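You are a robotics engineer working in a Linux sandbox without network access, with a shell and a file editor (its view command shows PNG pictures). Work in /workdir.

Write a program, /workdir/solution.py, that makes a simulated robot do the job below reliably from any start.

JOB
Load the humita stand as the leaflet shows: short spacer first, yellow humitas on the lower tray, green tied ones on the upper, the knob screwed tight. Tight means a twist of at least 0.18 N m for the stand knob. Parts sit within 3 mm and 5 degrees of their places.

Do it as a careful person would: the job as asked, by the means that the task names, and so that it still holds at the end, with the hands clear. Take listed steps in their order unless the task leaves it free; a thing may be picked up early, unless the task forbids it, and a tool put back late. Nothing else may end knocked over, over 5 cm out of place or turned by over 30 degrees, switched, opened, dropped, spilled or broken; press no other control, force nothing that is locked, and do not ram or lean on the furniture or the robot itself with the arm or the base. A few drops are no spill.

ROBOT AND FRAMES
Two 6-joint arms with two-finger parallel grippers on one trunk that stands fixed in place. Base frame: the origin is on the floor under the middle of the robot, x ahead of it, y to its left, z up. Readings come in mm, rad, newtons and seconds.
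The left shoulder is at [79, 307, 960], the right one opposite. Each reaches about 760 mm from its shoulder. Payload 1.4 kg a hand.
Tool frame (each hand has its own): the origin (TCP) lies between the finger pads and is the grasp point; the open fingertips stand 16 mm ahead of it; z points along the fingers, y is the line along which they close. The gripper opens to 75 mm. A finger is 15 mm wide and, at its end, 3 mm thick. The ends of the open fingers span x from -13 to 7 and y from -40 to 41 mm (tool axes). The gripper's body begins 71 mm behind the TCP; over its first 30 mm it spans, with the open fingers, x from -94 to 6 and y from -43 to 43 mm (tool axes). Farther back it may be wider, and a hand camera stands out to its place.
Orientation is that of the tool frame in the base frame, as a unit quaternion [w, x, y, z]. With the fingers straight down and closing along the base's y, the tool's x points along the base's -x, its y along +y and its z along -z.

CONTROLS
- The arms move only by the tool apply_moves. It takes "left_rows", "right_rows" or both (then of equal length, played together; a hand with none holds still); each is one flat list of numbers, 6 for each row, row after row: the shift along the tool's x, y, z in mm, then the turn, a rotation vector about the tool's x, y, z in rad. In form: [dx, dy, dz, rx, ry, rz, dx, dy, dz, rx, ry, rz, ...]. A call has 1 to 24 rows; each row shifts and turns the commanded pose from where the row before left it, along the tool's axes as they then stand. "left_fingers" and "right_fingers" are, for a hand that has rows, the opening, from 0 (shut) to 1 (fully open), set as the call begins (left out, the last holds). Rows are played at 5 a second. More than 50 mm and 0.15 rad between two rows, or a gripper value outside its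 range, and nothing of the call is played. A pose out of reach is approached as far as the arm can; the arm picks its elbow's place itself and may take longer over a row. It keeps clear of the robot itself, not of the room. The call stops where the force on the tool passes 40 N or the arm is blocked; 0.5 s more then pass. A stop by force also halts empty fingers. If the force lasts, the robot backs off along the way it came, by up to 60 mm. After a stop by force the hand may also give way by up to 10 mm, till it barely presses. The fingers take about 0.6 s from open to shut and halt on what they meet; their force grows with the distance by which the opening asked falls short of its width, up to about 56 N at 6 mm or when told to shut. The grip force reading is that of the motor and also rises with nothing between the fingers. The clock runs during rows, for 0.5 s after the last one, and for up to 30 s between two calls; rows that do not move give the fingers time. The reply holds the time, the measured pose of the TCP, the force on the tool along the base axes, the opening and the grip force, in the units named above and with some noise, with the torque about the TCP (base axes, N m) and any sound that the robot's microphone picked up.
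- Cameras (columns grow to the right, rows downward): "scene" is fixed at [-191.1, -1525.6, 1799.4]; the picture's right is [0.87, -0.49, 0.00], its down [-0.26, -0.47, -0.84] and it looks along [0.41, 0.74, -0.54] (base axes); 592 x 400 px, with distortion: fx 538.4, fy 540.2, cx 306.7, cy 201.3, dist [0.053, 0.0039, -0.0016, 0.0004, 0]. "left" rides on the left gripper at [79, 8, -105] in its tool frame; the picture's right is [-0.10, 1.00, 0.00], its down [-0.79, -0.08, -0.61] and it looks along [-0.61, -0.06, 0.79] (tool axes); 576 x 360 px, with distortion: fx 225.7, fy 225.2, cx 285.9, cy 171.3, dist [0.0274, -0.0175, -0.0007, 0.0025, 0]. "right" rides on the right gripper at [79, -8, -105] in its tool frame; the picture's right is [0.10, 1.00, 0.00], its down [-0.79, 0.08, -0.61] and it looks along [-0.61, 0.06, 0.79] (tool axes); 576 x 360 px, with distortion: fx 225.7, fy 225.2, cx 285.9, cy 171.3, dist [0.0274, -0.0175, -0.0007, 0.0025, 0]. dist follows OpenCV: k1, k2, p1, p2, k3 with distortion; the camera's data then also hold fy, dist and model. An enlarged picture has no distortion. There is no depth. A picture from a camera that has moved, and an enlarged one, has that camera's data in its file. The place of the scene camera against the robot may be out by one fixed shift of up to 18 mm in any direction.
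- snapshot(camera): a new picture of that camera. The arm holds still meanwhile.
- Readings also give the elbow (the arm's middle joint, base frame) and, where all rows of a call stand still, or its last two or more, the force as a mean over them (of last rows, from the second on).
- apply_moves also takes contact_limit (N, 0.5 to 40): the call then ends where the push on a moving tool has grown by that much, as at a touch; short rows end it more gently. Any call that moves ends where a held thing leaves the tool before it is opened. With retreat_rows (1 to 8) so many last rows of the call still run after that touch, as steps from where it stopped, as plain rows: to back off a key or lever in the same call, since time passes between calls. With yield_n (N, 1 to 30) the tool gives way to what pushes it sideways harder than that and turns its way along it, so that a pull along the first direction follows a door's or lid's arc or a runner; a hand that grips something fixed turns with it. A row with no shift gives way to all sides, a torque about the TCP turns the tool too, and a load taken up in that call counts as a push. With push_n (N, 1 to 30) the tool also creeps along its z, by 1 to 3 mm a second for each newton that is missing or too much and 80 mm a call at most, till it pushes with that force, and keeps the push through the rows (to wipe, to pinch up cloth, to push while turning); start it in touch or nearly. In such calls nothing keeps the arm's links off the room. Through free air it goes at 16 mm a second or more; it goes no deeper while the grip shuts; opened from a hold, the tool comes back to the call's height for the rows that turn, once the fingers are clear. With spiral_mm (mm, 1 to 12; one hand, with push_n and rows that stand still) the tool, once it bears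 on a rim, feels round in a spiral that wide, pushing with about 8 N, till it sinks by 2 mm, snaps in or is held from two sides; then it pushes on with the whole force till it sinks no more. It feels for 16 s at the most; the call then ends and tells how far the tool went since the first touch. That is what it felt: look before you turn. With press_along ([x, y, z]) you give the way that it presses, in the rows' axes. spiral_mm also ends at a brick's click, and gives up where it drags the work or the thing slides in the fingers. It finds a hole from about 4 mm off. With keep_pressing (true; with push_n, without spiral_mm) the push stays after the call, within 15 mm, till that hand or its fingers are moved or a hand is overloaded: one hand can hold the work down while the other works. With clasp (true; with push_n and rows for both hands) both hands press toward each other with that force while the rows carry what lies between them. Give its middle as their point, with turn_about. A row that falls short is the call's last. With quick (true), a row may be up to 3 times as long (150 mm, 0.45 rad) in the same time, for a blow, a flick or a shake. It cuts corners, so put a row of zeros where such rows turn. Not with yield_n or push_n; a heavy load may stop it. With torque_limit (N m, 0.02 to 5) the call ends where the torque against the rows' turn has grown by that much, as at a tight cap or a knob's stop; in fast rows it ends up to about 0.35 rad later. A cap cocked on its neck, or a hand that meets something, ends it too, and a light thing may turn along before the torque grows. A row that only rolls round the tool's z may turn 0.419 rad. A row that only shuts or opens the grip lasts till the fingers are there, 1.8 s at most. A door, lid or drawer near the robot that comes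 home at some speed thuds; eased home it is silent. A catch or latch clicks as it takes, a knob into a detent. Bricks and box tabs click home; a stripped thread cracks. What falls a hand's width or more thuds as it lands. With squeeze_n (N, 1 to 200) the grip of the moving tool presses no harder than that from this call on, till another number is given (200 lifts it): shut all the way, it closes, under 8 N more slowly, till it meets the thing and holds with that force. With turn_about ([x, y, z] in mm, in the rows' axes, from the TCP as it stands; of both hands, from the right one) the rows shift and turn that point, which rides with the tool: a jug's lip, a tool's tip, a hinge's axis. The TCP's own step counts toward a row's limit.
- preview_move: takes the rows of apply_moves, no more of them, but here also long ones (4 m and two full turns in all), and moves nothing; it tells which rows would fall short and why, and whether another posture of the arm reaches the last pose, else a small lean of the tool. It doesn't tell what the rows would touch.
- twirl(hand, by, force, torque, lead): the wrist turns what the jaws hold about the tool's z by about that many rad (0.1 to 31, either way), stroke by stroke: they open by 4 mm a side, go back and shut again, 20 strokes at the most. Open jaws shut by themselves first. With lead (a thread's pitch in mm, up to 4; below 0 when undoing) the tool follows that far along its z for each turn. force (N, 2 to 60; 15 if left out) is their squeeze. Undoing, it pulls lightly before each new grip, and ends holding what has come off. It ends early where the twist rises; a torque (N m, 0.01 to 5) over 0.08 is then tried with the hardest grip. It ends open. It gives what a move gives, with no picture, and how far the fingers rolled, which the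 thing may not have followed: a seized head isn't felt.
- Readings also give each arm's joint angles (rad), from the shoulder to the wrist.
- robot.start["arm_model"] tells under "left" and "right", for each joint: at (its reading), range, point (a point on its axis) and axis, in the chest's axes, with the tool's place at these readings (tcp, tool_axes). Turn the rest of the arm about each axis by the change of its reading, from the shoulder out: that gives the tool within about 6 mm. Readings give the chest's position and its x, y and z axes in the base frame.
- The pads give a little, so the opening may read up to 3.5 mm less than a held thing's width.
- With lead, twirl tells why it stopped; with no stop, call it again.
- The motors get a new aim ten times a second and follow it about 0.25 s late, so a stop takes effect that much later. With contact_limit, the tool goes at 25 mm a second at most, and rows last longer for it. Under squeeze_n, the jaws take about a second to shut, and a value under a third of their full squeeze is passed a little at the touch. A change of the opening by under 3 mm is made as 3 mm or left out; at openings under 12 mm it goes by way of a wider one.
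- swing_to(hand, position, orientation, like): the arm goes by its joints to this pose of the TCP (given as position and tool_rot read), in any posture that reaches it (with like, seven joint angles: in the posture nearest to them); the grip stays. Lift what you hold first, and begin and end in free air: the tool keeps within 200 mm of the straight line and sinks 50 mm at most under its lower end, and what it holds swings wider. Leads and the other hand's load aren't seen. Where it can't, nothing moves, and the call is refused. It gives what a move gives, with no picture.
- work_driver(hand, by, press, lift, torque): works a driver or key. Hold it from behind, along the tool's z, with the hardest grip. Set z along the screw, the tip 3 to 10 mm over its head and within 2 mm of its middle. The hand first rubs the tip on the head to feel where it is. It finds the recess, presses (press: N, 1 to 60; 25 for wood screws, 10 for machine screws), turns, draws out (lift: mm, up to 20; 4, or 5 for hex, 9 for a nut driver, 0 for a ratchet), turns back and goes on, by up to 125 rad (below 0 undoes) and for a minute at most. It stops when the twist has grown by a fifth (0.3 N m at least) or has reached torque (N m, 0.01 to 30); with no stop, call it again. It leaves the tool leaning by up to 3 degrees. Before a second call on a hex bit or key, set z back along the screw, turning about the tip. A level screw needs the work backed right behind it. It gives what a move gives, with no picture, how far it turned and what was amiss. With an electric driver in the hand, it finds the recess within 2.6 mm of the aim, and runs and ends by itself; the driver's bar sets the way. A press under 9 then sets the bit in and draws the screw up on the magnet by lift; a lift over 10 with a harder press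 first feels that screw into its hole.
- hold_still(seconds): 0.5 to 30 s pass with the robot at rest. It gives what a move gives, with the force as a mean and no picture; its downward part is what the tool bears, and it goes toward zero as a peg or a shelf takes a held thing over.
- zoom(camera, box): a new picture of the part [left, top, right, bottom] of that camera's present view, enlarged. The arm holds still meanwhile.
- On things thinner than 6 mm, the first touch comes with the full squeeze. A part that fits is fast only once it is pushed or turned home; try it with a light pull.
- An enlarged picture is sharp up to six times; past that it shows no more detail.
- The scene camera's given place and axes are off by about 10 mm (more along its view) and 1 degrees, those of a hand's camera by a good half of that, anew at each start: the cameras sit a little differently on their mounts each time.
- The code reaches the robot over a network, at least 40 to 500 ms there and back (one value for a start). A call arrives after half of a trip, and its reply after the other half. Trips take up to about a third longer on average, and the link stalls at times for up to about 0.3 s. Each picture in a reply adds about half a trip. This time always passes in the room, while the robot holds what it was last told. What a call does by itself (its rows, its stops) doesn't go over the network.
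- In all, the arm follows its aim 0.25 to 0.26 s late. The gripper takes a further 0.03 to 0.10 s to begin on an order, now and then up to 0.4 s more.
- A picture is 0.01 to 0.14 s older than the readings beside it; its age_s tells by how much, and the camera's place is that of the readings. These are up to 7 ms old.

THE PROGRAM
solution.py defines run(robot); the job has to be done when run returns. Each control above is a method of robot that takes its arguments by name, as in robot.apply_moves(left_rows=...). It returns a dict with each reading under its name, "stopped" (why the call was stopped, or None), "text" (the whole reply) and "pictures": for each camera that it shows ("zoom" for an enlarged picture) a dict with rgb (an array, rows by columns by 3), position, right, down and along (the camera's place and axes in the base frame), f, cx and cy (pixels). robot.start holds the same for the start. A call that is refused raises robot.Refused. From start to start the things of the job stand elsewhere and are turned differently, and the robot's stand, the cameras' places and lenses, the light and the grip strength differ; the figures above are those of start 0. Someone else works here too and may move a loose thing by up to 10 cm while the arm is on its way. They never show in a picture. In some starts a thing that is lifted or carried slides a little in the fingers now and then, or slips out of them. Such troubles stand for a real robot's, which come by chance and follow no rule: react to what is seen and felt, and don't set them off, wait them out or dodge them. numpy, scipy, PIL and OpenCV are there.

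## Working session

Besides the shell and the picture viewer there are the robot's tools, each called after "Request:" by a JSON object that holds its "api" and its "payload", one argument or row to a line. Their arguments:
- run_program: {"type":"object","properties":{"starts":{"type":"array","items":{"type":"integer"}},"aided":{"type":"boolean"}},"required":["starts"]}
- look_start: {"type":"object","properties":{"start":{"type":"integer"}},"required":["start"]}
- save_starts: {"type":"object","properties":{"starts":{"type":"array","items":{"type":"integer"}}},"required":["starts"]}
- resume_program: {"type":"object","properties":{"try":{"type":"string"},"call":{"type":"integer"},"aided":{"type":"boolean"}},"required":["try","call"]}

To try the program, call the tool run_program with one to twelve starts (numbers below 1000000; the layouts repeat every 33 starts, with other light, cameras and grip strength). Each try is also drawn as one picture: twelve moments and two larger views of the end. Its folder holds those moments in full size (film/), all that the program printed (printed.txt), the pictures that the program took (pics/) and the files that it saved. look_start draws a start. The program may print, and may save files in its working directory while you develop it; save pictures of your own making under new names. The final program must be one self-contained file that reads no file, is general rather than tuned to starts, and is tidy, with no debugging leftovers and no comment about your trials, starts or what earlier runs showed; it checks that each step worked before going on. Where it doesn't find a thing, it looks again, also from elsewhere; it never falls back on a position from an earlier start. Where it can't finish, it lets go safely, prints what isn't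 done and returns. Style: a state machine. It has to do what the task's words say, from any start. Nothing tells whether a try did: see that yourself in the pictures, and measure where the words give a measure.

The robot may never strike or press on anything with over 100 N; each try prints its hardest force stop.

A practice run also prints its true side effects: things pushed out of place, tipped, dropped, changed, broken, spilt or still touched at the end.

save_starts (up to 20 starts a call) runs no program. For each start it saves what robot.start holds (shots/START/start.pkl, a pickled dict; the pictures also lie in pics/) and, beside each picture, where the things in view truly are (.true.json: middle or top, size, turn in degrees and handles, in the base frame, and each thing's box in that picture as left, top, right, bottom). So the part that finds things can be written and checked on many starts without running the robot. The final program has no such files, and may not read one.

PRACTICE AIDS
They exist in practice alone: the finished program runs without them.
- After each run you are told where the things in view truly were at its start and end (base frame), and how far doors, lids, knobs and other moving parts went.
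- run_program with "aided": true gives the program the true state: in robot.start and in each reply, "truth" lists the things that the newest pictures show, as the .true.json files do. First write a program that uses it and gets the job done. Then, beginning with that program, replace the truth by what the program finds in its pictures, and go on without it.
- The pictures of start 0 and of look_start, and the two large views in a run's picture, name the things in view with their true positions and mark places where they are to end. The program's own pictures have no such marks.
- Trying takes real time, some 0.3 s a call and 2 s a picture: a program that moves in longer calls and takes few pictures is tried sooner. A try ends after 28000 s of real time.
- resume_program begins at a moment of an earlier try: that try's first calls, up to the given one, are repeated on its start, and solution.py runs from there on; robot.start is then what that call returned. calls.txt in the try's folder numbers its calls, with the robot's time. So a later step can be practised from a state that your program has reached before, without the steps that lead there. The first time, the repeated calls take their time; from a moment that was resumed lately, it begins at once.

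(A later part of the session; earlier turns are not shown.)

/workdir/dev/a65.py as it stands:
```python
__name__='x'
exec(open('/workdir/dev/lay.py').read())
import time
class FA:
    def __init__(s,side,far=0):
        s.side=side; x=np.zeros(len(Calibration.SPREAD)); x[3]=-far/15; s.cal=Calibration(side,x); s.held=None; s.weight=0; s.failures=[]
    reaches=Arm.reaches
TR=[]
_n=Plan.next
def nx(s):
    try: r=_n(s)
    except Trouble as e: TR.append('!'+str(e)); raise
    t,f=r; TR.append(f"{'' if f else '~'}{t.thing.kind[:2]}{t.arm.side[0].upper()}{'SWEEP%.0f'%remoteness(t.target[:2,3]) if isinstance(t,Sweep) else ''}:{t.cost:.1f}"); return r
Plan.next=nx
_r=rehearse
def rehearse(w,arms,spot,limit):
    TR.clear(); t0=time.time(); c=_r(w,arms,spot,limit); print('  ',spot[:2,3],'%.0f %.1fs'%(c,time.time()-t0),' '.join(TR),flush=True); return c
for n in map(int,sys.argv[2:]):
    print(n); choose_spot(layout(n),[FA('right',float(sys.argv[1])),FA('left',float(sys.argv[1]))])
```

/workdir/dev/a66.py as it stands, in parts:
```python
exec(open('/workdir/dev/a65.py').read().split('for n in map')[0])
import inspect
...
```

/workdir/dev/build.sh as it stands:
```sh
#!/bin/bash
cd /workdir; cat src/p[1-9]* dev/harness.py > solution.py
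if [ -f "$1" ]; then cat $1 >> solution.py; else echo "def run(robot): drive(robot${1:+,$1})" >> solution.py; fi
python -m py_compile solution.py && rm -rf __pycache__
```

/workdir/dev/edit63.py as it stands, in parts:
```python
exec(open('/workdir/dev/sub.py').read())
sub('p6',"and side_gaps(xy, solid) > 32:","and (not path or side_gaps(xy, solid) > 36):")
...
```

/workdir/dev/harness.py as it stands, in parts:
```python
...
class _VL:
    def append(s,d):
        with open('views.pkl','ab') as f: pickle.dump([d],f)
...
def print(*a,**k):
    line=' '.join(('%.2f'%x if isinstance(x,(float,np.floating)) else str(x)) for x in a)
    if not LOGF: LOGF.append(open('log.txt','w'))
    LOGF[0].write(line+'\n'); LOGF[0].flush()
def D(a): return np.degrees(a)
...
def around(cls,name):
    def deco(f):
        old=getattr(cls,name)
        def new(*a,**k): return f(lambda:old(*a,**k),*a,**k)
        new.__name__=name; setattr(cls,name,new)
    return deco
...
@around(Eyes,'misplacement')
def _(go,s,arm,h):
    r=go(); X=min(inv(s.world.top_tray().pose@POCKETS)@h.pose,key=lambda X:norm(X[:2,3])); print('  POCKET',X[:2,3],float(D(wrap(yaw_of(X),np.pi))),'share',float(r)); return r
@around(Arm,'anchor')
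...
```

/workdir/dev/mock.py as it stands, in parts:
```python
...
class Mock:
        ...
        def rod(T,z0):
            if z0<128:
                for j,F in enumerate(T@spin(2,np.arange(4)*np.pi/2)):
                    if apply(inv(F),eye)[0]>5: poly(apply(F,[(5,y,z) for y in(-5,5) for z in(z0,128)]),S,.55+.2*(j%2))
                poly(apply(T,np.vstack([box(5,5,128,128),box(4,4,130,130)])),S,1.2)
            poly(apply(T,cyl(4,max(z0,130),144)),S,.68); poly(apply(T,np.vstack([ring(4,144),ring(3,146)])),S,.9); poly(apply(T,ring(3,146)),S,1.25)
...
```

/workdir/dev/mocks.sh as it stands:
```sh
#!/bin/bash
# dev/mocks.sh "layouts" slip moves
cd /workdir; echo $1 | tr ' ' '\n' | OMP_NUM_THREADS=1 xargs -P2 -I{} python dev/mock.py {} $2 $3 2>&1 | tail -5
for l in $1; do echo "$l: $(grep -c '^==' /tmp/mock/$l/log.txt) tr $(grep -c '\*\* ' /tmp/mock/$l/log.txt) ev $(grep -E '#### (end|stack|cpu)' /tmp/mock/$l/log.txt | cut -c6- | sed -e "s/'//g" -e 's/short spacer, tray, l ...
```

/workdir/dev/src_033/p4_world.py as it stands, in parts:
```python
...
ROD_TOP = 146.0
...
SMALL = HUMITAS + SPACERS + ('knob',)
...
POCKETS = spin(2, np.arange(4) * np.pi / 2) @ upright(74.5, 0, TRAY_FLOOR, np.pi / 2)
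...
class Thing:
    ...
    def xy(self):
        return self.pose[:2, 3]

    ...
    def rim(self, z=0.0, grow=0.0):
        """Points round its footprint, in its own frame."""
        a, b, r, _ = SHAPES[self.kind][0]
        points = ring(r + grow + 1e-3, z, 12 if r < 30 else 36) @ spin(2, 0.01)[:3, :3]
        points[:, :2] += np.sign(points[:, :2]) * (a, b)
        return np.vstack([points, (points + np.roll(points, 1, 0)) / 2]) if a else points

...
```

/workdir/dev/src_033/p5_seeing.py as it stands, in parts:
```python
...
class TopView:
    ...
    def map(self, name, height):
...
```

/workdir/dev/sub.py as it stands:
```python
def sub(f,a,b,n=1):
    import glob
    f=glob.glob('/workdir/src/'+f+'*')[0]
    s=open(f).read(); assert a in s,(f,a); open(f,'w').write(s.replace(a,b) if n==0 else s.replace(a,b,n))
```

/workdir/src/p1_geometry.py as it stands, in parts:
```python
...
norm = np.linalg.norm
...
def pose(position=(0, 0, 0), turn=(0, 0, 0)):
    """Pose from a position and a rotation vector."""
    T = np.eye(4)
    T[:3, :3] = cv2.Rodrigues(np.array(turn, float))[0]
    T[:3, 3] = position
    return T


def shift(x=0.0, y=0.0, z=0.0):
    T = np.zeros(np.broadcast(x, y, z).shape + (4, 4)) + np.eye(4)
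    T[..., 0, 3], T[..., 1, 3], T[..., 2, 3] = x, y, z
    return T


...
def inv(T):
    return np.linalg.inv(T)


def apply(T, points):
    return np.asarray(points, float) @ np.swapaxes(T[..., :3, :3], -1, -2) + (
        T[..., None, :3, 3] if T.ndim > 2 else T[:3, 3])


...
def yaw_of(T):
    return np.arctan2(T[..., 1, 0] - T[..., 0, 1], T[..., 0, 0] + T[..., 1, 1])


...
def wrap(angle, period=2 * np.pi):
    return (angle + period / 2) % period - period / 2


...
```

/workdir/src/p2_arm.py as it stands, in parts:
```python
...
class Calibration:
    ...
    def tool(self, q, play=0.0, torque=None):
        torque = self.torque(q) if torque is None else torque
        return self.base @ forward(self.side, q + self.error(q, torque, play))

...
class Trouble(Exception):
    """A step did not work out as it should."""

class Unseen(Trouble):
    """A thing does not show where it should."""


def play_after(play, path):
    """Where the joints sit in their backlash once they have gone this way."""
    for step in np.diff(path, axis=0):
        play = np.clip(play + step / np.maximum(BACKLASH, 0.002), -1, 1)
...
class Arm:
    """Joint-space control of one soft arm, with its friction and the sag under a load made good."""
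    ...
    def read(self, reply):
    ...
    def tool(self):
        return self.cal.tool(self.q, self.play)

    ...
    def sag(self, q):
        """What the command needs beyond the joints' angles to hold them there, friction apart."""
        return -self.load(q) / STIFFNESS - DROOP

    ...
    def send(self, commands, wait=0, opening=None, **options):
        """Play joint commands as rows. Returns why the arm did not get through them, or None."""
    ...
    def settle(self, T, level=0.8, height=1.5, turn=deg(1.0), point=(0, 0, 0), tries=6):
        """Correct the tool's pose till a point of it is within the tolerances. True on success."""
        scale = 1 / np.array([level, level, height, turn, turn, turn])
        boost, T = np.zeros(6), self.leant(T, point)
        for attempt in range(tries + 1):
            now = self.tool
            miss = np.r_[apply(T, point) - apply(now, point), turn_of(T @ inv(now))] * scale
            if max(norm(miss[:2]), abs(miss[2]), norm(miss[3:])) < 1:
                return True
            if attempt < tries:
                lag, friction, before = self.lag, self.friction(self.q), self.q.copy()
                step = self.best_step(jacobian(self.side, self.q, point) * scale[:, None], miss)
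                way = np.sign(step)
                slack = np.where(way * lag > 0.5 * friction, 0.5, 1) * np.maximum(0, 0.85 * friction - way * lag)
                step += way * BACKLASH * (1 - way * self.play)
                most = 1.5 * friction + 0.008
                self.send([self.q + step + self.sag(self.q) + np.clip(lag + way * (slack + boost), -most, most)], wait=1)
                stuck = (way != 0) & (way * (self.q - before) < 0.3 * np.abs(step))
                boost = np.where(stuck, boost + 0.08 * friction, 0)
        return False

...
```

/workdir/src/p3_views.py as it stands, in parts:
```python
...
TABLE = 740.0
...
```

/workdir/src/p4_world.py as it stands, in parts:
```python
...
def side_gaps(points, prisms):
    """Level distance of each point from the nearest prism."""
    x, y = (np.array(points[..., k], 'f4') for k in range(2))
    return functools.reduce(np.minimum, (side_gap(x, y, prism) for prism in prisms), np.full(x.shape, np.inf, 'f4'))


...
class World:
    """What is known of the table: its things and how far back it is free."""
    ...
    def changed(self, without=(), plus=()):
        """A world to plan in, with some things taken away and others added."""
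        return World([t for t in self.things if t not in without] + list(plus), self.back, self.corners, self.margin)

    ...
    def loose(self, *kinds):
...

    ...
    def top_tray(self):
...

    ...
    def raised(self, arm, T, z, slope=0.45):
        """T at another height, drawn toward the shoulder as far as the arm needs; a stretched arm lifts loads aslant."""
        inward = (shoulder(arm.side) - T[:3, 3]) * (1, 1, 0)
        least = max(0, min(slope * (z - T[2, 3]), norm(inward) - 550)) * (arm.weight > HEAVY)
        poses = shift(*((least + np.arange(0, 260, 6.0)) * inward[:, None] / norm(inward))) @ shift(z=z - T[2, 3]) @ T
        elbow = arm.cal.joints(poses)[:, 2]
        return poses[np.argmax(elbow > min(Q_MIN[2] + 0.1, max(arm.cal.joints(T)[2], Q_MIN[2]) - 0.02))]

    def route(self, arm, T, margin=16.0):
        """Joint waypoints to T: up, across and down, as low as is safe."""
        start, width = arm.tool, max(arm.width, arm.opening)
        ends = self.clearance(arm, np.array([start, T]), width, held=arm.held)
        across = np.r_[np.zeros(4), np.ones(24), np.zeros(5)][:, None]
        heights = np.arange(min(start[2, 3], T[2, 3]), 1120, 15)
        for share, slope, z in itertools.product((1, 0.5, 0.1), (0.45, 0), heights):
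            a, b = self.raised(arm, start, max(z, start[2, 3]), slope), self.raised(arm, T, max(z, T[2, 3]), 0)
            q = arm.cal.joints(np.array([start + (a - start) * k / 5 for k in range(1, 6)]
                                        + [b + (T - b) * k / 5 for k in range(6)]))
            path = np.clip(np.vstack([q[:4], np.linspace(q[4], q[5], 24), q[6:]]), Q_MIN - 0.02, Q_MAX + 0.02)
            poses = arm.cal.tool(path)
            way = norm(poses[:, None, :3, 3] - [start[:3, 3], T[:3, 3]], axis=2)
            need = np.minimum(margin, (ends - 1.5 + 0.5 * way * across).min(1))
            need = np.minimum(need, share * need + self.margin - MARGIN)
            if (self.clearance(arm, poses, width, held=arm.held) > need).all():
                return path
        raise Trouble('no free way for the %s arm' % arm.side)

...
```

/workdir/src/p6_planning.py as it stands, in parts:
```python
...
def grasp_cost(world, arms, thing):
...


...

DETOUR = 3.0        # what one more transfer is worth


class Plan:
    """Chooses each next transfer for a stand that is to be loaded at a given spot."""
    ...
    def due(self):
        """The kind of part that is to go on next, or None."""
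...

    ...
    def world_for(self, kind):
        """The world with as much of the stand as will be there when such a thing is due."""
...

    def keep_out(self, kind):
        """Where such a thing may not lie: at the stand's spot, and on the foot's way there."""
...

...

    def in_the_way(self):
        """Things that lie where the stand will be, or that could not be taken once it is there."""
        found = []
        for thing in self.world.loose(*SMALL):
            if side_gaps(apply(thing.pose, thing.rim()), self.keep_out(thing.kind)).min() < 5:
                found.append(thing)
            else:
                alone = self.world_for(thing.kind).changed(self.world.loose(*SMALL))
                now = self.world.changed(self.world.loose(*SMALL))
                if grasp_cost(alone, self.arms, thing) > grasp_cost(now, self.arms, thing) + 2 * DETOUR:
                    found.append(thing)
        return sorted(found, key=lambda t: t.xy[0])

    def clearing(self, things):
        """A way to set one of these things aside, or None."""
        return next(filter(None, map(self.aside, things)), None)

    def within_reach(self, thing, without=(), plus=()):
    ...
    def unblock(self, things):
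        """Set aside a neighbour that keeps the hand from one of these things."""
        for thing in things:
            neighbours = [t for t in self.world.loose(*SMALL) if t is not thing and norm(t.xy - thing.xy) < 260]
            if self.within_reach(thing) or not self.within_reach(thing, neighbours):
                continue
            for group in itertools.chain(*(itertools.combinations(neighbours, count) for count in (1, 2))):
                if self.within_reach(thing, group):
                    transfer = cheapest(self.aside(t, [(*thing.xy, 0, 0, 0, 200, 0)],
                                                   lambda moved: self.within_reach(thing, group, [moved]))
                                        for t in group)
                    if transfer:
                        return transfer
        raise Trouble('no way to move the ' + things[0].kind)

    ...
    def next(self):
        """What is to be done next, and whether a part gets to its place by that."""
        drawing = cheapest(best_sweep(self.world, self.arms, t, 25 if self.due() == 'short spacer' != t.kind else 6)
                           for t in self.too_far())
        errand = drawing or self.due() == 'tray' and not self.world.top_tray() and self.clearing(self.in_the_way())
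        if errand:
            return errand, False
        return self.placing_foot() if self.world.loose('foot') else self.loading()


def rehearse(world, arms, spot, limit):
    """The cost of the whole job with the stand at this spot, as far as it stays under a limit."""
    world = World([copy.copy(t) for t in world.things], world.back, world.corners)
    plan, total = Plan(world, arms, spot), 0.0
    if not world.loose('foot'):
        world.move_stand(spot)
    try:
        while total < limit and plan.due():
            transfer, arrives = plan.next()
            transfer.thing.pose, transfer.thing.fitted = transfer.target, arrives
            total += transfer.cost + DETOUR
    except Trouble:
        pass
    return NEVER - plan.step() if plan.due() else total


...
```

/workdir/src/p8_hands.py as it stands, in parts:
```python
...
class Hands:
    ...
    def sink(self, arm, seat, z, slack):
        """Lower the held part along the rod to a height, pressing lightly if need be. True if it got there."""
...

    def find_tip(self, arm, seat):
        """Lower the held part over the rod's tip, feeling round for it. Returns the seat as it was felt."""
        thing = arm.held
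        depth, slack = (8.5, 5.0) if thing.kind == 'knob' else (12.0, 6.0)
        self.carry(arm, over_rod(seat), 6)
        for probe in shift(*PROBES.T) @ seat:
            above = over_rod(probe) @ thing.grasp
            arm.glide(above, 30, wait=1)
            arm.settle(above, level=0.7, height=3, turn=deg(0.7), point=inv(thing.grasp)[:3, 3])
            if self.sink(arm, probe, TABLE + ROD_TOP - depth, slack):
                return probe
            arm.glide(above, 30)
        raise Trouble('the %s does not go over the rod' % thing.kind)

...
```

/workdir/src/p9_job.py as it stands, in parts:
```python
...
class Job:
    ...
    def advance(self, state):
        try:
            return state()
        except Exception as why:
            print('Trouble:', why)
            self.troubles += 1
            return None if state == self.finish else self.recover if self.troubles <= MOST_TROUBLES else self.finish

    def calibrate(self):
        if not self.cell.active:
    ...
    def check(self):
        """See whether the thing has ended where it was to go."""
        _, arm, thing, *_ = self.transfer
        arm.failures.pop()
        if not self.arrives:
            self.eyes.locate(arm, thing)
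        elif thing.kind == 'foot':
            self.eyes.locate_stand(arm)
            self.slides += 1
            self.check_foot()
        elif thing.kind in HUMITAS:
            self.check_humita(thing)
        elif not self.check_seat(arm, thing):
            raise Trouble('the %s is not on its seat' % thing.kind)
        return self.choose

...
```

```bash
cd /workdir && cat dev/mock.py; cat dev/ck.py; cat dev/cl.sh
```

```text
"""Offline stand-in: python dev/mock.py LAYOUT [slip rate] [moves] -> /tmp/mock/LAYOUT/log.txt"""
import sys,os,json,glob
_ARGS=sys.argv[1:]
os.makedirs('/tmp/mock/'+_ARGS[0],exist_ok=True); os.chdir('/tmp/mock/'+_ARGS[0]); os.system('rm -f *')
for _f in sorted(glob.glob('/workdir/src/p*.py'))+['/workdir/dev/harness.py']: exec(compile(open(_f).read(),_f,'exec'))
COL={'table':(92,138,133),'board':(222,160,100),'yellow humita':(222,186,84),'green humita':(140,150,62),'steel':(172,166,154),'knob':(44,44,46),'floor':(190,170,140)}
def box(l,w,z0,z1): return np.c_[tuple(grid((-l,l),(-w,w),(z0,z1)))].astype(float)
def cyl(r,z0,z1,n=40): return np.vstack([ring(r,z0,n),ring(r,z1,n)])
class Obj:
    def __init__(s,kind,T): s.kind,s.T,s.on,s.hand,s.turned=kind,T,None,None,0.0
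class Mock:
    class Refused(Exception): pass
    def __init__(s,seed,slip,moves):
        s.rng=np.random.default_rng(seed); s.slip,s.moves=slip,moves; seen={}
        for f in glob.glob('/workdir/shots/%d/pics/*.true.json'%(seed%33)):
            for t in json.load(open(f))['things']:
                if t['name'] in NAMES: seen[t['name'],tuple(t['centre'])]=t
        s.objs=[Obj(NAMES[t['name']],upright(*t['centre'][:2],TABLE,deg(t['yaw']))) for t in seen.values()]
        s.foot=next(o for o in s.objs if o.kind=='foot')
        for o in s.objs: s.rest(o)
        B=np.mean([o.T[:2,3] for o in s.objs if o.kind=='board'],0); s.table=(B[0]-100,B[0]+700,B[1]-720,B[1]+720)
        s.cal={k:Calibration(k,s.rng.normal(size=len(Calibration.SPREAD))*np.r_[[.3]*12,0,.15,.15,1,.7,.7,[.3]*18]) for k in SIGN}
        for k,c in s.cal.items():
            if 'FAR' in os.environ: c.x[3:6]=(-float(os.environ['FAR'])/15,0,0); s.cal[k]=Calibration(k,c.x)
        s.q={k:np.array([0.1*SIGN[k],0.13,1.75,1.26,0,0]) for k in SIGN}; s.cmd={k:forward(k,q) for k,q in s.q.items()}
        s.play={k:np.zeros(6) for k in SIGN}; s.width={k:75.0 for k in SIGN}; s.held={k:None for k in SIGN}; s.clock=0.0; s.mz=0.1
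        s.start=s.reply(); s.start['pictures']={k:dict(f=225.7,cx=285.9,cy=171.3) for k in SIGN}
    def world(s):
        w=World([Thing(o.kind,o.T) for o in s.objs if o.kind=='board']); return w
    def stack(s): return sorted((o for o in s.objs if o.on is s.foot),key=lambda o:o.T[2,3])
    def rest(s,o):
        T=o.T; xy=T[:2,3]; st=s.stack(); trays=[t for t in st if t.kind=='tray' and t is not o]; yaw=yaw_of(T); o.on=None
        if o.kind in SPACERS+('tray','knob') and norm(xy-s.foot.T[:2,3])<6 and T[2,3]>TABLE+5:
            z=st[-1].T[2,3]+SHAPES[st[-1].kind][-1][3] if st else TABLE+14
            if o.kind=='tray': yaw=yaw+np.clip(wrap(yaw_of(s.foot.T)-yaw,np.pi/2),-1,1)+s.rng.uniform(-.06,.06)
            if o.kind=='knob': z=max(z,TABLE+139.4-o.turned/6.283*1.25)
            o.T=upright(*s.foot.T[:2,3],z,yaw); o.on=s.foot
        elif trays and o.kind in SMALL and norm(xy-trays[-1].T[:2,3])<115 and T[2,3]>trays[-1].T[2,3]-5:
            d=xy-trays[-1].T[:2,3]; xy=xy-d+d/norm(d)*max(norm(d),62)
            o.T=upright(*xy,trays[-1].T[2,3]+TRAY_FLOOR,yaw); o.on=trays[-1]
        else:
            o.T=upright(*xy,s.world().support(o.kind,T)[0] if o.kind!='foot' else TABLE,yaw)
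    def tool(s,k): return s.cal[k].tool(s.q[k],s.play[k])
    def reply(s,stopped=None):
        r=dict(clock=s.clock,stopped=stopped,text='',pictures={})
        for k,q in s.q.items():
            g=SIGN[k]; r[k+'_joint angles']=np.round([-g*q[0],q[1],0,q[2],q[3],np.pi/2-g*q[4],-g*q[5]],3); r[k+'_position']=forward(k,q)[:3,3].round(1)
            r[k+'_contact_force']=np.zeros(3); r[k+'_moment']=np.array([0,0,s.mz]); r[k+'_gripper_width']=s.width[k]; r[k+'_finger_force']=0.0
        return r
    def place(s,o,T):
        m=T@inv(o.T)
        for p in s.objs:
            if p.on is o: s.place(p,m@p.T)
        o.T=T
    def step(s,k):
        arm=next(a for a in JOB.arms if a.side==k); q0=s.q[k]; eq=inverse(k,s.cmd[k]); eq[2]=max(eq[2],.3); q=q0
        if s.held[k] and s.held[k].kind=='knob' and s.held[k].turned>0 and not arm.push.any() and getattr(s,'pushed',0): s.pushed-=1; s.clock+=.2; return
        if arm.push.any(): s.pushed=3
        for _ in range(3): e=eq-arm.sag(q); f=arm.friction(q)*s.rng.uniform(.9,1.02,6); q=np.clip(q0,e-f,e+f)
        s.q[k]=np.clip(q,Q_MIN-.2,Q_MAX+.05); s.play[k]=play_after(s.play[k],[q0,s.q[k]]); s.clock+=.2; o=s.held[k]; s.mz=.1
        if not o and s.width[k]>70:
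            T=s.tool(k); E=np.vstack([apply(T,np.c_[np.full(80,7.),np.full(80,y),np.linspace(16,-62,80)]) for y in (-37.5,37.5)])
            for p in s.objs:
                if p.kind in SPACERS+('knob',) and p.on is None and (E[:,2]<p.T[2,3]+33).any():
                    d=p.T[:2,3]-E[E[:,2]<p.T[2,3]+33,:2]; d=d[norm(d,axis=1).argmin()]; R=min(12,SHAPES[p.kind][0][2])
                    if norm(d)<R: p.T=shift(*d*(R/norm(d)-1))@p.T
        if o:
            T=s.tool(k)@o.rel
            if o.kind=='foot':
                if arm.push.any(): s.place(o,upright(*T[:2,3],TABLE,yaw_of(T)))
                else: s.q[k]=q0
            elif o.kind=='tray' and getattr(o,'sq',0): s.place(o,upright(*o.T[:3,3],yaw_of(T)))
            elif o.kind=='knob' and norm(T[:2,3]-s.foot.T[:2,3])<6 and (T[2,3]<TABLE+141 or o.turned>2):
                o.turned=max(0,o.turned-wrap(yaw_of(T)-yaw_of(o.T))); o.T=upright(*s.foot.T[:2,3],TABLE+max(132,139.4-o.turned/6.283*1.25),yaw_of(T))
                s.mz=.1+max(0,np.degrees(o.turned)-7.4/1.25*360)*.011
            else:
                moved=norm(T[:3,3]-o.T[:3,3]); o.T=T
                if T[2,3]>TABLE+15 and s.rng.random()<s.slip*moved/400:
                    s.held[k]=None; s.width[k]=0.0; o.T=shift(*s.rng.normal(size=2)*6)@T@spin(2,s.rng.normal()*.2); s.rest(o); s.fallen(o); print('  ** slip',o.kind,o.T[:3,3])
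                    return 'the held thing left the tool'
    def fallen(s,o): pass
    def fingers(s,k,v):
        o=s.held[k]
        if o and v*75>GRIPS[o.kind].width:
            s.held[k]=None
            if getattr(o,'sq',0): o.sq=0
            elif o.kind!='foot': s.rest(o)
        elif o: return
        T=s.tool(k); s.width[k]=v*75
        for o in sorted(s.objs,key=lambda o:o.kind=='foot') if v==0 else ():
            if o.kind=='board': continue
            p=apply(inv(o.T)@T,PINCH); h=SHAPES[o.kind][-1][3]
            if o.kind=='tray' and o.on is s.foot and norm(p[:2])<10 and 0<p[2]<h+3: o.sq=1; o.rel=inv(T)@o.T; s.held[k]=o; s.width[k]=26.6; break
            if (abs(p[0])<40 and abs(p[1])<14 if o.kind in HUMITAS else norm(p[:2])<10) and 0<p[2]<h+3 and (o.kind=='foot')==(p[2]>80) and (o.on is not s.foot or o.kind=='knob'):
                if o.on is not s.foot and o.kind!='foot': o.T=shift(*-T[:2,1]*apply(inv(T),apply(o.T,(0,0,p[2])))[1])@o.T
                if o.kind in HUMITAS: o.T=o.T@spin(2,wrap(heading(T[:3,1])-yaw_of(o.T),np.pi/2))
                o.rel=inv(T)@o.T; o.on=None; s.held[k]=o; s.width[k]=GRIPS[o.kind].width-.5; break
    def apply_moves(s,left_rows=None,right_rows=None,left_fingers=None,right_fingers=None,**opt):
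        k='left' if left_rows else 'right'; rows=np.reshape(left_rows or right_rows,(-1,6)); v=left_fingers if left_rows else right_fingers
        assert 1<=len(rows)<=24 and norm(rows[:,:3],axis=1).max()<=50 and norm(rows[:,3:],axis=1).max()<=.15 and np.isfinite(rows).all()
        if v is not None: s.fingers(k,v)
        for r in rows:
            s.cmd[k]=s.cmd[k]@pose(r[:3],r[3:]); why=s.step(k)
            if why: s.cmd[k]=forward(k,s.q[k]); return s.reply(why)
        s.clock+=.8; t=JOB.transfer
        if t and not t.thing.fitted and len(rows)>8 and not s.held[k] and s.rng.random()<s.moves:
            o=min(s.objs,key=lambda o:norm(o.T[:3,3]-t.thing.pose[:3,3])+1e3*(o.kind=='board'))
            for _ in range(30 if o.on is None else 0):
                d=np.r_[s.rng.uniform(-70,70,2),0]; T=shift(*d)@o.T@spin(2,s.rng.normal()*.3); rim=apply(T,Thing(o.kind,T).rim())
                if side_gaps(rim,[Thing(p.kind,p.T).prisms()[0] for p in s.objs if p is not o and p.on is None and (p.kind!='board' or o.kind in('tray','foot'))]+[(s.foot.T[0,3],s.foot.T[1,3],0,0,0,120*(o is not s.foot))]).min()>5 and rim[:,0].min()>s.table[0] and min(norm(T[:3,3]-shoulder(a)) for a in SIGN)<690:
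                    s.place(o,T); o is s.foot or s.rest(o); print('  ** moved',o.kind,d); break
        return s.reply()
    def swing_to(s,hand,position,orientation,like=None):
        s.cmd[hand]=pose(position,Rotation.from_quat(np.roll(orientation,-1)).as_rotvec()); s.step(hand); return s.reply()
    def zoom(s,camera,box):
        z=576/(box[2]-box[0]); f=225.7*z; c=(np.array([285.9,171.3])-box[:2])*z; G=forward(camera,s.q[camera])@CAMERA_MOUNT[camera]; s.clock+=.6
        r=s.reply(); r['pictures']={'zoom':dict(rgb=s.render(camera,f,c),f=f,cx=c[0],cy=c[1],position=G[:3,3],right=G[:3,0],down=G[:3,1],along=G[:3,2])}; return r
    def render(s,k,f,c):
        C=s.tool(k)@s.cal[k].mount; eye=C[:3,3]; B=inv(C); im=np.empty((360,576,3),'u1'); im[:]=COL['floor']
        def poly(P,col,shade=1.0):
            p=apply(B,P)
            if p[:,2].max()<12: return
            if p[:,2].min()<10:
                a,b=p[p[:,2]>=10][:,None],p[p[:,2]<10][None]; p=np.vstack([a[:,0],(a+(b-a)*((a[...,2:]-10)/(a[...,2:]-b[...,2:]))).reshape(-1,3)])
            uv=cv2.convexHull((c+f*p[:,:2]/p[:,2:]).astype('f4'))
            if np.abs(uv).max()>3000:
                n,uv=cv2.intersectConvexConvex(uv,np.array([(-9,-9),(600,-9),(600,400),(-9,400)],'f4'))
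                if uv is None or len(uv)<3: return
            m=uv.reshape(-1,2).mean(0); d=uv.reshape(-1,2)-m; uv=m+d*np.maximum(0,1-.5/(norm(d,axis=1,keepdims=True)+1e-6))
            cv2.fillConvexPoly(im,np.round(uv*16).astype('i4'),tuple(float(x*shade) for x in col),cv2.LINE_AA,4)
        x0,x1,y0,y1=s.table; poly(np.c_[tuple(grid((x0,x1),(y0,y1),[TABLE]))],COL['table']); S=COL['steel']; items=[]
        def rod(T,z0):
            if z0<128:
                for j,F in enumerate(T@spin(2,np.arange(4)*np.pi/2)):
                    if apply(inv(F),eye)[0]>5: poly(apply(F,[(5,y,z) for y in(-5,5) for z in(z0,128)]),S,.55+.2*(j%2))
                poly(apply(T,np.vstack([box(5,5,128,128),box(4,4,130,130)])),S,1.2)
            poly(apply(T,cyl(4,max(z0,130),144)),S,.68); poly(apply(T,np.vstack([ring(4,144),ring(3,146)])),S,.9); poly(apply(T,ring(3,146)),S,1.25)
        def draw(o):
            T=o.T
            if o.kind=='board': poly(apply(T,box(160,52.5,0,6)),COL['board'])
            elif o.kind=='foot': poly(apply(T,cyl(70,0,10)),S)
            elif o.kind in HUMITAS: poly(apply(T,HUMITA_SHAPE),COL[o.kind])
            elif o.kind=='knob': poly(apply(T,cyl(10.7,0,17)),COL['knob']); poly(apply(T,np.vstack([cyl(17.6,17,30),ring(15,33)])),COL['knob'])
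            elif o.kind in SPACERS:
                h=SHAPES[o.kind][0][3]; e=h*(apply(inv(T),eye)[2]>h/2); poly(apply(T,cyl(12,0,h)),(100,128,130)); poly(apply(T,ring(12.2,e)),S,1.1); poly(apply(T,ring(7.6,e)),(40,62,62))
            else:
                poly(apply(T,cyl(118,0,8,72)),S); h=ring(2.2,0,8)
                for p in HOLES if norm(eye-T[:3,3])<750 else (): poly(apply(T,p+h),(60,60,58))
                for P in T@POCKETS:
                    for x,y,a,b in FENCES: poly(apply(P@shift(x,y),box(a,b,0,8)),S,.82)
        def hub(T): poly(apply(T,cyl(13.5,3,30)),S,.8); poly(apply(T,ring(13.5,30)),S,1.1); poly(apply(T,box(5.5,5.5,30,30)),(50,50,50))
        on=[o for o in s.objs if norm(o.T[:2,3]-s.foot.T[:2,3])<6 and o is not s.foot and o.T[2,3]<TABLE+146]
        for o in s.objs:
            flat=o.kind in('board','foot','tray'); z=o.T[2,3]-TABLE; far=-norm(o.T[:2,3]-eye[:2]); lev=0 if z<12 else z-TRAY_FLOOR*(o.kind in HUMITAS)
            items.append((round(lev/8),not flat,far,draw,(o,)))
            if o.kind=='tray': items.append((round(lev/8),True,far,hub,(o.T,)))
        top=max([10]+[o.T[2,3]-TABLE+SHAPES[o.kind][-1][3] for o in on])
        if top<146: items.append((max(round(o.T[2,3]-TABLE)/8 for o in on+[s.foot])+.6,True,0,rod,(s.foot.T,top)))
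        for it in sorted(items,key=lambda i:i[:3]): it[3](*it[4])
        for g in(1,-1): poly(apply(s.tool(k),finger_points(s.width[k],g)),(48,50,52))
        return np.clip(cv2.GaussianBlur(im,(0,0),.7)+s.rng.normal(size=im.shape).astype('f4')*2,0,255).astype('u1')
    def verdict(s):
        out=[]
        for o in s.objs:
            if o.kind in HUMITAS and o.on:
                X=min((inv(o.on.T@P)@o.T for P in POCKETS),key=lambda X:norm(X[:2,3])); out.append('%s%.0f %.1f'%(o.kind[0],o.on.T[2,3]-TABLE,norm(X[:2,3])))
        print('#### stack',[o.kind for o in s.stack()],out,'knob',[round(np.degrees(o.turned)-7.4/1.25*360) for o in s.objs if o.kind=='knob'])
if os.path.exists('/workdir/dev/mock_extra.py'): exec(open('/workdir/dev/mock_extra.py').read())
LIMIT=1e9; Pk.dump=lambda *a:None
M=Mock(int(_ARGS[0]),*map(float,(_ARGS[1:]+['0','0'])[:2])); drive(M); M.verdict()
import resource; print('#### cpu %.0f rss %d'%(time.process_time(),resource.getrusage(0).ru_maxrss//1024))
# load checkpoints offline
import glob,pickle,sys
exec(open('/workdir/solution.py').read().split('def run(robot):\n    drive')[0] if False else open('/workdir/solution.py').read())
import builtins; print=builtins.print
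#!/bin/bash
# condensed log
grep -E "^==|Trouble|EXC|POCKET|#### end|#### .*(recover|tighten|review)|things|knob gap|Not done" runs/$1/log.txt | sed -e 's/  */ /g' -e 's/ humita//' -e 's/#### call/#/' -e 's/real.*cpu [0-9]*//' -e 's/\.[0-9]\([] ]\)/\1/g' | cut -c1-${2:-120}
```

```bash
cd /workdir && cat > /tmp/e2.py <<'EOF'
exec(open('/workdir/dev/sub.py').read())
sub('p2','''class Unseen(Trouble):
    """A thing does not show where it should."""
''','''class Unseen(Trouble):
    """A thing does not show where it should."""


class Cramped(Trouble):
    """There is too little room for what is to be done."""
''')
sub('p4',"raise Trouble('no free way","raise Cramped('no free way")
sub('p6',"raise Trouble('no way to move","raise Cramped('no way to move")
sub('p9','''            self.troubles += 1
            return None''','''            self.troubles += 1
            if isinstance(why, Cramped):
                self.world.margin = max(self.world.margin - 2, -MARGIN)
            return None''')
sub('p9','''        arm.failures.pop()
''','''        arm.failures.pop()
        self.world.margin = MARGIN
''')
sub('p6','''    def in_the_way(self):
        """Things that lie where the stand will be, or that could not be taken once it is there."""
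        found = []
        for thing in self.world.loose(*SMALL):
            if side_gaps(apply(thing.pose, thing.rim()), self.keep_out(thing.kind)).min() < 5:
                found.append(thing)
            else:
                alone = self.world_for(thing.kind).changed(self.world.loose(*SMALL))
                now = self.world.changed(self.world.loose(*SMALL))
                if grasp_cost(alone, self.arms, thing) > grasp_cost(now, self.arms, thing) + 2 * DETOUR:
                    found.append(thing)
        return sorted(found, key=lambda t: t.xy[0])

    def clearing(self, things):
        """A way to set one of these things aside, or None."""
        return next(filter(None, map(self.aside, things)), None)
''','''    def hampered(self, thing, leeway):
        """Whether a thing would be much harder to take with the loaded stand at its spot, or by a leeway nearer."""
        others, way = self.world.loose(*SMALL), np.r_[thing.xy - self.spot[:2, 3], 0]
        nearer = Plan(self.world, self.arms, shift(*way * leeway / norm(way)) @ self.spot)
        then, now = (grasp_cost(world.changed(others), self.arms, thing)
                     for world in (nearer.world_for(thing.kind), self.world))
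        return then > now + 2 * DETOUR

    def in_the_way(self, leeway=0.0):
        """Things on the table that lie where the stand will be, or that could not be taken once it is there."""
        return sorted((t for t in self.world.loose(*SMALL) if t.on_table and (
            side_gaps(apply(t.pose, t.rim()), self.keep_out(t.kind)).min() < 5 or self.hampered(t, leeway))),
            key=lambda t: t.xy[0])

    def clearing(self, things, helps=lambda moved: True):
        """A way to set one of these things aside, or None."""
        return next(filter(None, (self.aside(t, helps=helps) for t in things)), None)
''')
sub('p6','''        errand = drawing or self.due() == 'tray' and not self.world.top_tray() and self.clearing(self.in_the_way())
''','''        errand = drawing or self.due() == 'tray' and self.clearing(self.in_the_way(LEEWAY),
                                                                    lambda moved: not self.hampered(moved, 2 * LEEWAY))
''')
sub('p6','''DETOUR = 3.0        # what one more transfer is worth
''','''DETOUR = 3.0        # what one more transfer is worth
LEEWAY = 8.0        # by how much a thing may be nearer to the stand than was measured
''')
sub('p6','''    world = World([copy.copy(t) for t in world.things], world.back, world.corners)
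''','''    world = world.changed(world.things, map(copy.copy, world.things))
''')
sub('p8','''    def find_tip(self, arm, seat):
        """Lower the held part over the rod's tip, feeling round for it. Returns the seat as it was felt."""
        thing = arm.held
        depth, slack = (8.5, 5.0) if thing.kind == 'knob' else (12.0, 6.0)
''','''    def is_caught(self, arm):
        """Whether the held part stays where it is when the hand, bearing on nothing, draws it to and fro."""
        here, ends = shift(z=1.5) @ arm.tool, []
        for aside in (9, -9):
            arm.glide(here @ shift(y=aside), 30, wait=1)
            ends.append(arm.tool[:3, 3])
        return norm(ends[0] - ends[1]) < 9

    def enters(self, arm, seat):
        """Lower the held part from over the rod. True if the rod's tip has entered it."""
        if arm.held.kind != 'knob':
            return self.sink(arm, seat, TABLE + ROD_TOP - 12, 6.0)
        return (self.sink(arm, seat, TABLE + ROD_TOP - 8.5, 3.0)
                or (arm.tool @ inv(arm.held.grasp))[2, 3] < TABLE + ROD_TOP - 1 and self.is_caught(arm))

    def find_tip(self, arm, seat):
        """Lower the held part over the rod's tip, feeling round for it. Returns the seat as it was felt."""
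        thing = arm.held
''')
sub('p8','''            if self.sink(arm, probe, TABLE + ROD_TOP - depth, slack):
''','''            if self.enters(arm, probe):
''')
EOF
python /tmp/e2.py && python - <<'EOF'
import re
f='/workdir/dev/harness.py'; s=open(f).read()
s=s.replace('''def _(go,s,arm,h):
    r=go(); X=min(inv(s.world.top_tray().pose@POCKETS)@h.pose,key=lambda X:norm(X[:2,3])); print('  POCKET',X[:2,3],float(D(wrap(yaw_of(X),np.pi))),'share',float(r)); return r''',
'''def _(go,s,arm,h,thorough=True):
    r=go(); X=min(inv(s.world.top_tray().pose@POCKETS)@h.pose,key=lambda X:norm(X[:2,3])); print('  POCKET' if thorough else '  pocket',arm.robot.n,h.pose[:2,3].round(),X[:3,3],float(D(wrap(yaw_of(X),np.pi))),'end %.1f'%(45*abs(X[2,0])),'share',float(r)); return r''')
s+='''
    job.world.__dict__.setdefault('margin',MARGIN)
@around(Hands,'is_caught')
def _(go,s,arm):
    ends=[]; g=arm.glide
    def glide(*a,**k): g(*a,**k); ends.append(arm.tool[:3,3])
    arm.glide=glide
    try: r=go()
    finally: del arm.glide
    print('  caught',arm.robot.n,r,float(norm(ends[0]-ends[1]))); return r
PROBE_SPAN=False
@around(Hands,'enters')
def _(go,s,arm,seat):
    r=go()
    if PROBE_SPAN and arm.held.kind=='knob' and r:
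        s.is_caught(arm); s.sink(arm,seat,TABLE+ROD_TOP-8.5,3.0)
    return r
'''
open(f,'w').write(s)
f='/workdir/dev/a65.py'; s=open(f).read()
s=s.replace("reaches=Arm.reaches","reaches=Arm.reaches; leant=Arm.leant")
open(f,'w').write(s)
EOF
tail -30 dev/harness.py; dev/build.sh && awk 'length>120{print FILENAME": "FNR}' src/*; (time dev/mocks.sh "0 24" 0 0) 2>&1
```

```text
            state=job.advance(state) if hasattr(job,'advance') else state()
        Pk(open('end_%04d.pkl'%spy.n,'wb')).dump(dict(job=job,n=spy.n,state='choose',start={'pictures':{k:{a:b for a,b in v.items() if a!='rgb'} for k,v in spy.start['pictures'].items()}}))
    except Exception:
        print(traceback.format_exc()[-900:])
    finally:
        print('#### end call %d t=%.0f real %.0f done %s troubles %d'%(spy.n,spy.clock,time.time()-t0,job.done,job.troubles))
@around(Hands,'turn_tray')
def _(go,s,arm,tray,g,yaw):
    print('== square',arm.side,'tilt %.0f'%D(lean(g)),'miss',float(D(wrap(yaw-yaw_of(tray.pose),np.pi/2))),tline('foot','tray')); go()
def upgrade(job):
    job.__dict__.setdefault('reviewed',False)
    for a in job.arms: a.__dict__.setdefault('failures',[np.eye(4)])
    for t in job.world.things: t.__dict__.setdefault('tries',t.__dict__.get('layings',0))

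    job.world.__dict__.setdefault('margin',MARGIN)
@around(Hands,'is_caught')
def _(go,s,arm):
    ends=[]; g=arm.glide
    def glide(*a,**k): g(*a,**k); ends.append(arm.tool[:3,3])
    arm.glide=glide
    try: r=go()
    finally: del arm.glide
    print('  caught',arm.robot.n,r,float(norm(ends[0]-ends[1]))); return r
PROBE_SPAN=False
@around(Hands,'enters')
def _(go,s,arm,seat):
    r=go()
    if PROBE_SPAN and arm.held.kind=='knob' and r:
        s.is_caught(arm); s.sink(arm,seat,TABLE+ROD_TOP-8.5,3.0)
    return r
src/p2_arm.py: 253
src/p4_world.py: 216
0: 20 tr 0 ev end call 723 t=1373 real 80 done True troubles 0 stack [ALL] [y36 0.7, y36 0.1, y36 0.7, y36 0.2, g102 0.7, g102 0.5, g102 0.4, g102 0.2] knob [24] cpu 79 rss 281

24: 22 tr 0 ev end call 760 t=1456 real 85 done True troubles 0 stack [ALL] [y36 0.7, y36 0.8, y36 0.1, y36 0.5, g102 1.0, g102 0.7, g102 0.3, g102 0.2] knob [22] cpu 85 rss 284


real	1m25.912s
user	2m42.534s
sys	0m1.726s
```

```bash
cd /workdir && cat > /tmp/e3.py <<'EOF'
exec(open('/workdir/dev/sub.py').read())
sub('p2','''                self.send([self.q + step + self.sag(self.q) + np.clip(lag + way * (slack + boost), -most, most)], wait=1)
''','''                self.send([self.q + step + self.sag(self.q) + np.clip(lag + way * (slack + boost), -most, most)], 1)
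''')
sub('p4','''"""T at another height, drawn toward the shoulder as far as the arm needs; a stretched arm lifts loads aslant."""''','''"""T at another height, drawn toward the shoulder as far as the arm needs; far loads are lifted aslant."""''')
EOF
python /tmp/e3.py; dev/build.sh; grep -E "POCKET|pocket|inhand.*w 34|sink" /tmp/mock/24/log.txt | cut -c1-150 | tail -24
(OMP_NUM_THREADS=1 python dev/a65.py 0 $(seq 0 2 32) > /tmp/r0.txt 2>&1 &  OMP_NUM_THREADS=1 python dev/a65.py 0 $(seq 1 2 32) > /tmp/r1.txt 2>&1; wait); python - <<'EOF'
import re
for f in('/tmp/r0.txt','/tmp/r1.txt'):
    cur=None;best={}
    for l in open(f):
        if re.fullmatch(r'\d+\n',l): cur=int(l); best[cur]=[]
        elif l.startswith('  '):
            m=re.match(r'\s+\[.*?\] (\d+) ([\d.]+)s(.*)',l)
            if m: best[cur].append((int(m[1]),float(m[2]),m[3]))
        else: print(l,end='')
    for k,v in best.items():
        b=min(v); print(k,'n',len(v),'t %.0f'%sum(x[1] for x in v),b[0],'asides',re.findall(r'~\S+|!.*',b[2]))
EOF
```

```text
  pocket 409 [ 546. -174.] [0.1 0.8 0.1] 0.17 end 0.1 share 0.28
  pocket 412 [598. -35.] [-0.6 -0.4  0. ] 0.05 end 0.0 share 0.24
  sink 450 True 134 [ 0.2  0.6 -0.5] [0.1 0.  0. ]
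  sink 451 True 118 [ 0.4  0.5 -0.1] [ 0. -0.  0.]
  sink 452 True 95 [0.1 0.4 0. ] [ 0. -0.  0.]
  sink 453 True 68 [0.4 0.1 0.3] [-0.  -0.1  0. ]
  sink 475 True 134 [ 0.1  0.3 -0.3] [-0.  0. -0.]
  sink 476 True 118 [0.4 0.2 1. ] [-0.1 -0.1 -0. ]
  sink 477 True 104 [ 0.1  0.3 -0.3] [-0.  0. -0.]
  POCKET 508 [ 642. -128.] [ 0.1 -0.1  0.2] 0.20 end 0.1 share 0.06
  POCKET 534 [596. -35.] [-1.   0.1  0.1] -0.28 end 0.2 share 0.32
  POCKET 559 [ 548. -176.] [ 0.2 -0.   0.2] -0.10 end 0.1 share 0.07
  POCKET 584 [501. -83.] [0.5 0.6 0.2] 0.34 end 0.2 share 0.25
  pocket 587 [596. -35.] [-1.   0.4  0.2] -0.05 end 0.0 share 0.36
  pocket 590 [ 548. -176.] [ 0.2 -0.1  0.2] 0.09 end 0.0 share 0.08
  pocket 593 [501. -82.] [0.5 0.5 0.2] 0.12 end 0.0 share 0.23
  pocket 596 [ 642. -128.] [0.  0.2 0.4] -0.10 end 0.0 share 0.08
  inhand 627 [ 0.1 -0.2 -0. ] [-0. -0. -0.]  [100.  50.] w 34.50 tilt []
  inhand 631 [-0.1  0.1  0. ] [ 0.  0. -0.]  [100.  50.] w 34.50 tilt []
  sink 633 True 138 [0.2 0.5 2.3] [0.1 0.1 0. ]
  pocket 750 [600. -37.] [-1.   0.4  0.2] -0.17 end 0.0 share 0.36
  pocket 753 [ 544. -175.] [ 0.2 -0.   0.2] 0.01 end 0.0 share 0.08
  pocket 756 [503. -78.] [0.5 0.5 0.2] -0.00 end 0.1 share 0.24
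  pocket 759 [ 641. -133.] [0.2 0.2 0.3] -0.06 end 0.1 share 0.09
0 n 4 t 21 67 asides ['~grR:0.6', '~yeL:0.8', '~loR:0.4', '~shR:0.1', '~knR:1.3', '~grR:0.7']
2 n 4 t 19 49 asides ['~shL:0.3']
4 n 4 t 27 69 asides ['~grR:0.8', '~yeR:1.0', '~loR:0.4', '~knLSWEEP677:3.6', '~knR:1.6']
6 n 4 t 16 54 asides ['~yeL:0.7', '~grR:0.6', '~knL:0.3']
8 n 4 t 17 66 asides ['~grR:0.2', '~shR:0.2', '~grR:1.5', '~yeL:0.5', '~trL:1.4']
10 n 4 t 10 48 asides ['~yeL:0.8']
12 n 4 t 4 45 asides []
14 n 4 t 13 45 asides []
16 n 4 t 17 52 asides ['~knL:0.3', '~grR:0.5']
18 n 4 t 15 56 asides ['~loR:0.4', '~knR:0.9']
20 n 4 t 19 55 asides ['~grL:1.0', '~shR:0.3']
22 n 4 t 18 45 asides []
24 n 4 t 16 70 asides ['~grR:1.1', '~yeL:1.4', '~shR:0.3', '~knL:0.9', '~yeL:0.9']
26 n 4 t 14 60 asides ['~grR:0.8', '~knR:0.7', '~yeL:0.7', '~trL:0.3']
28 n 4 t 28 55 asides ['~yeL:1.5', '~loR:0.3']
30 n 4 t 23 60 asides ['~grR:0.9', '~knR:0.3', '~yeL:0.9']
32 n 4 t 14 47 asides ['~knR:0.4']
1 n 4 t 18 54 asides ['~yeL:0.2', '~yeL:0.6', '~knR:0.3']
3 n 4 t 17 52 asides ['~grR:0.9', '~shR:0.1']
5 n 4 t 25 59 asides ['~grR:0.7', '~loR:0.5', '~knL:1.0', '~shR:0.3']
7 n 4 t 22 67 asides ['~grR:0.5', '~shL:0.4', '~yeL:0.8', '~knR:0.6', '~yeL:1.3', '~grR:1.3']
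9 n 4 t 23 55 asides ['~grR:1.2', '~knL:0.2', '~loR:0.6']
11 n 4 t 14 51 asides ['~grR:0.5', '~grR:0.9']
13 n 4 t 14 75 asides ['~yeL:1.2', '~knR:0.4', '~loRSWEEP739:6.8', '~loLSWEEP683:3.9']
15 n 4 t 18 61 asides ['~grR:0.2', '~loR:0.2', '~grL:0.4', '~knR:0.5', '~shL:0.4']
17 n 4 t 15 52 asides ['~yeR:0.5']
19 n 4 t 25 61 asides ['~shR:0.3', '~loR:0.4', '~yeR:1.8', '~grR:2.1']
21 n 4 t 16 52 asides ['~shR:0.2', '~yeR:0.3']
23 n 4 t 14 51 asides ['~yeL:0.8']
25 n 4 t 32 61 asides ['~yeL:0.6', '~loR:0.3', '~shL:0.3', '~grR:0.6', '~knR:0.7']
27 n 4 t 8 50 asides ['~grR:0.7', '~yeL:0.5']
29 n 4 t 15 52 asides ['~yeL:0.8', '~knR:0.4']
31 n 4 t 12 51 asides ['~loL:2.3']
```

```bash
cd /workdir && cp -r src dev/src_035 && printf 'PROBE_SPAN=True\ndef run(robot): drive(robot)\n' > /tmp/run.py && dev/build.sh /tmp/run.py && tail -3 solution.py
```

```text
    return r
PROBE_SPAN=True
def run(robot): drive(robot)
```

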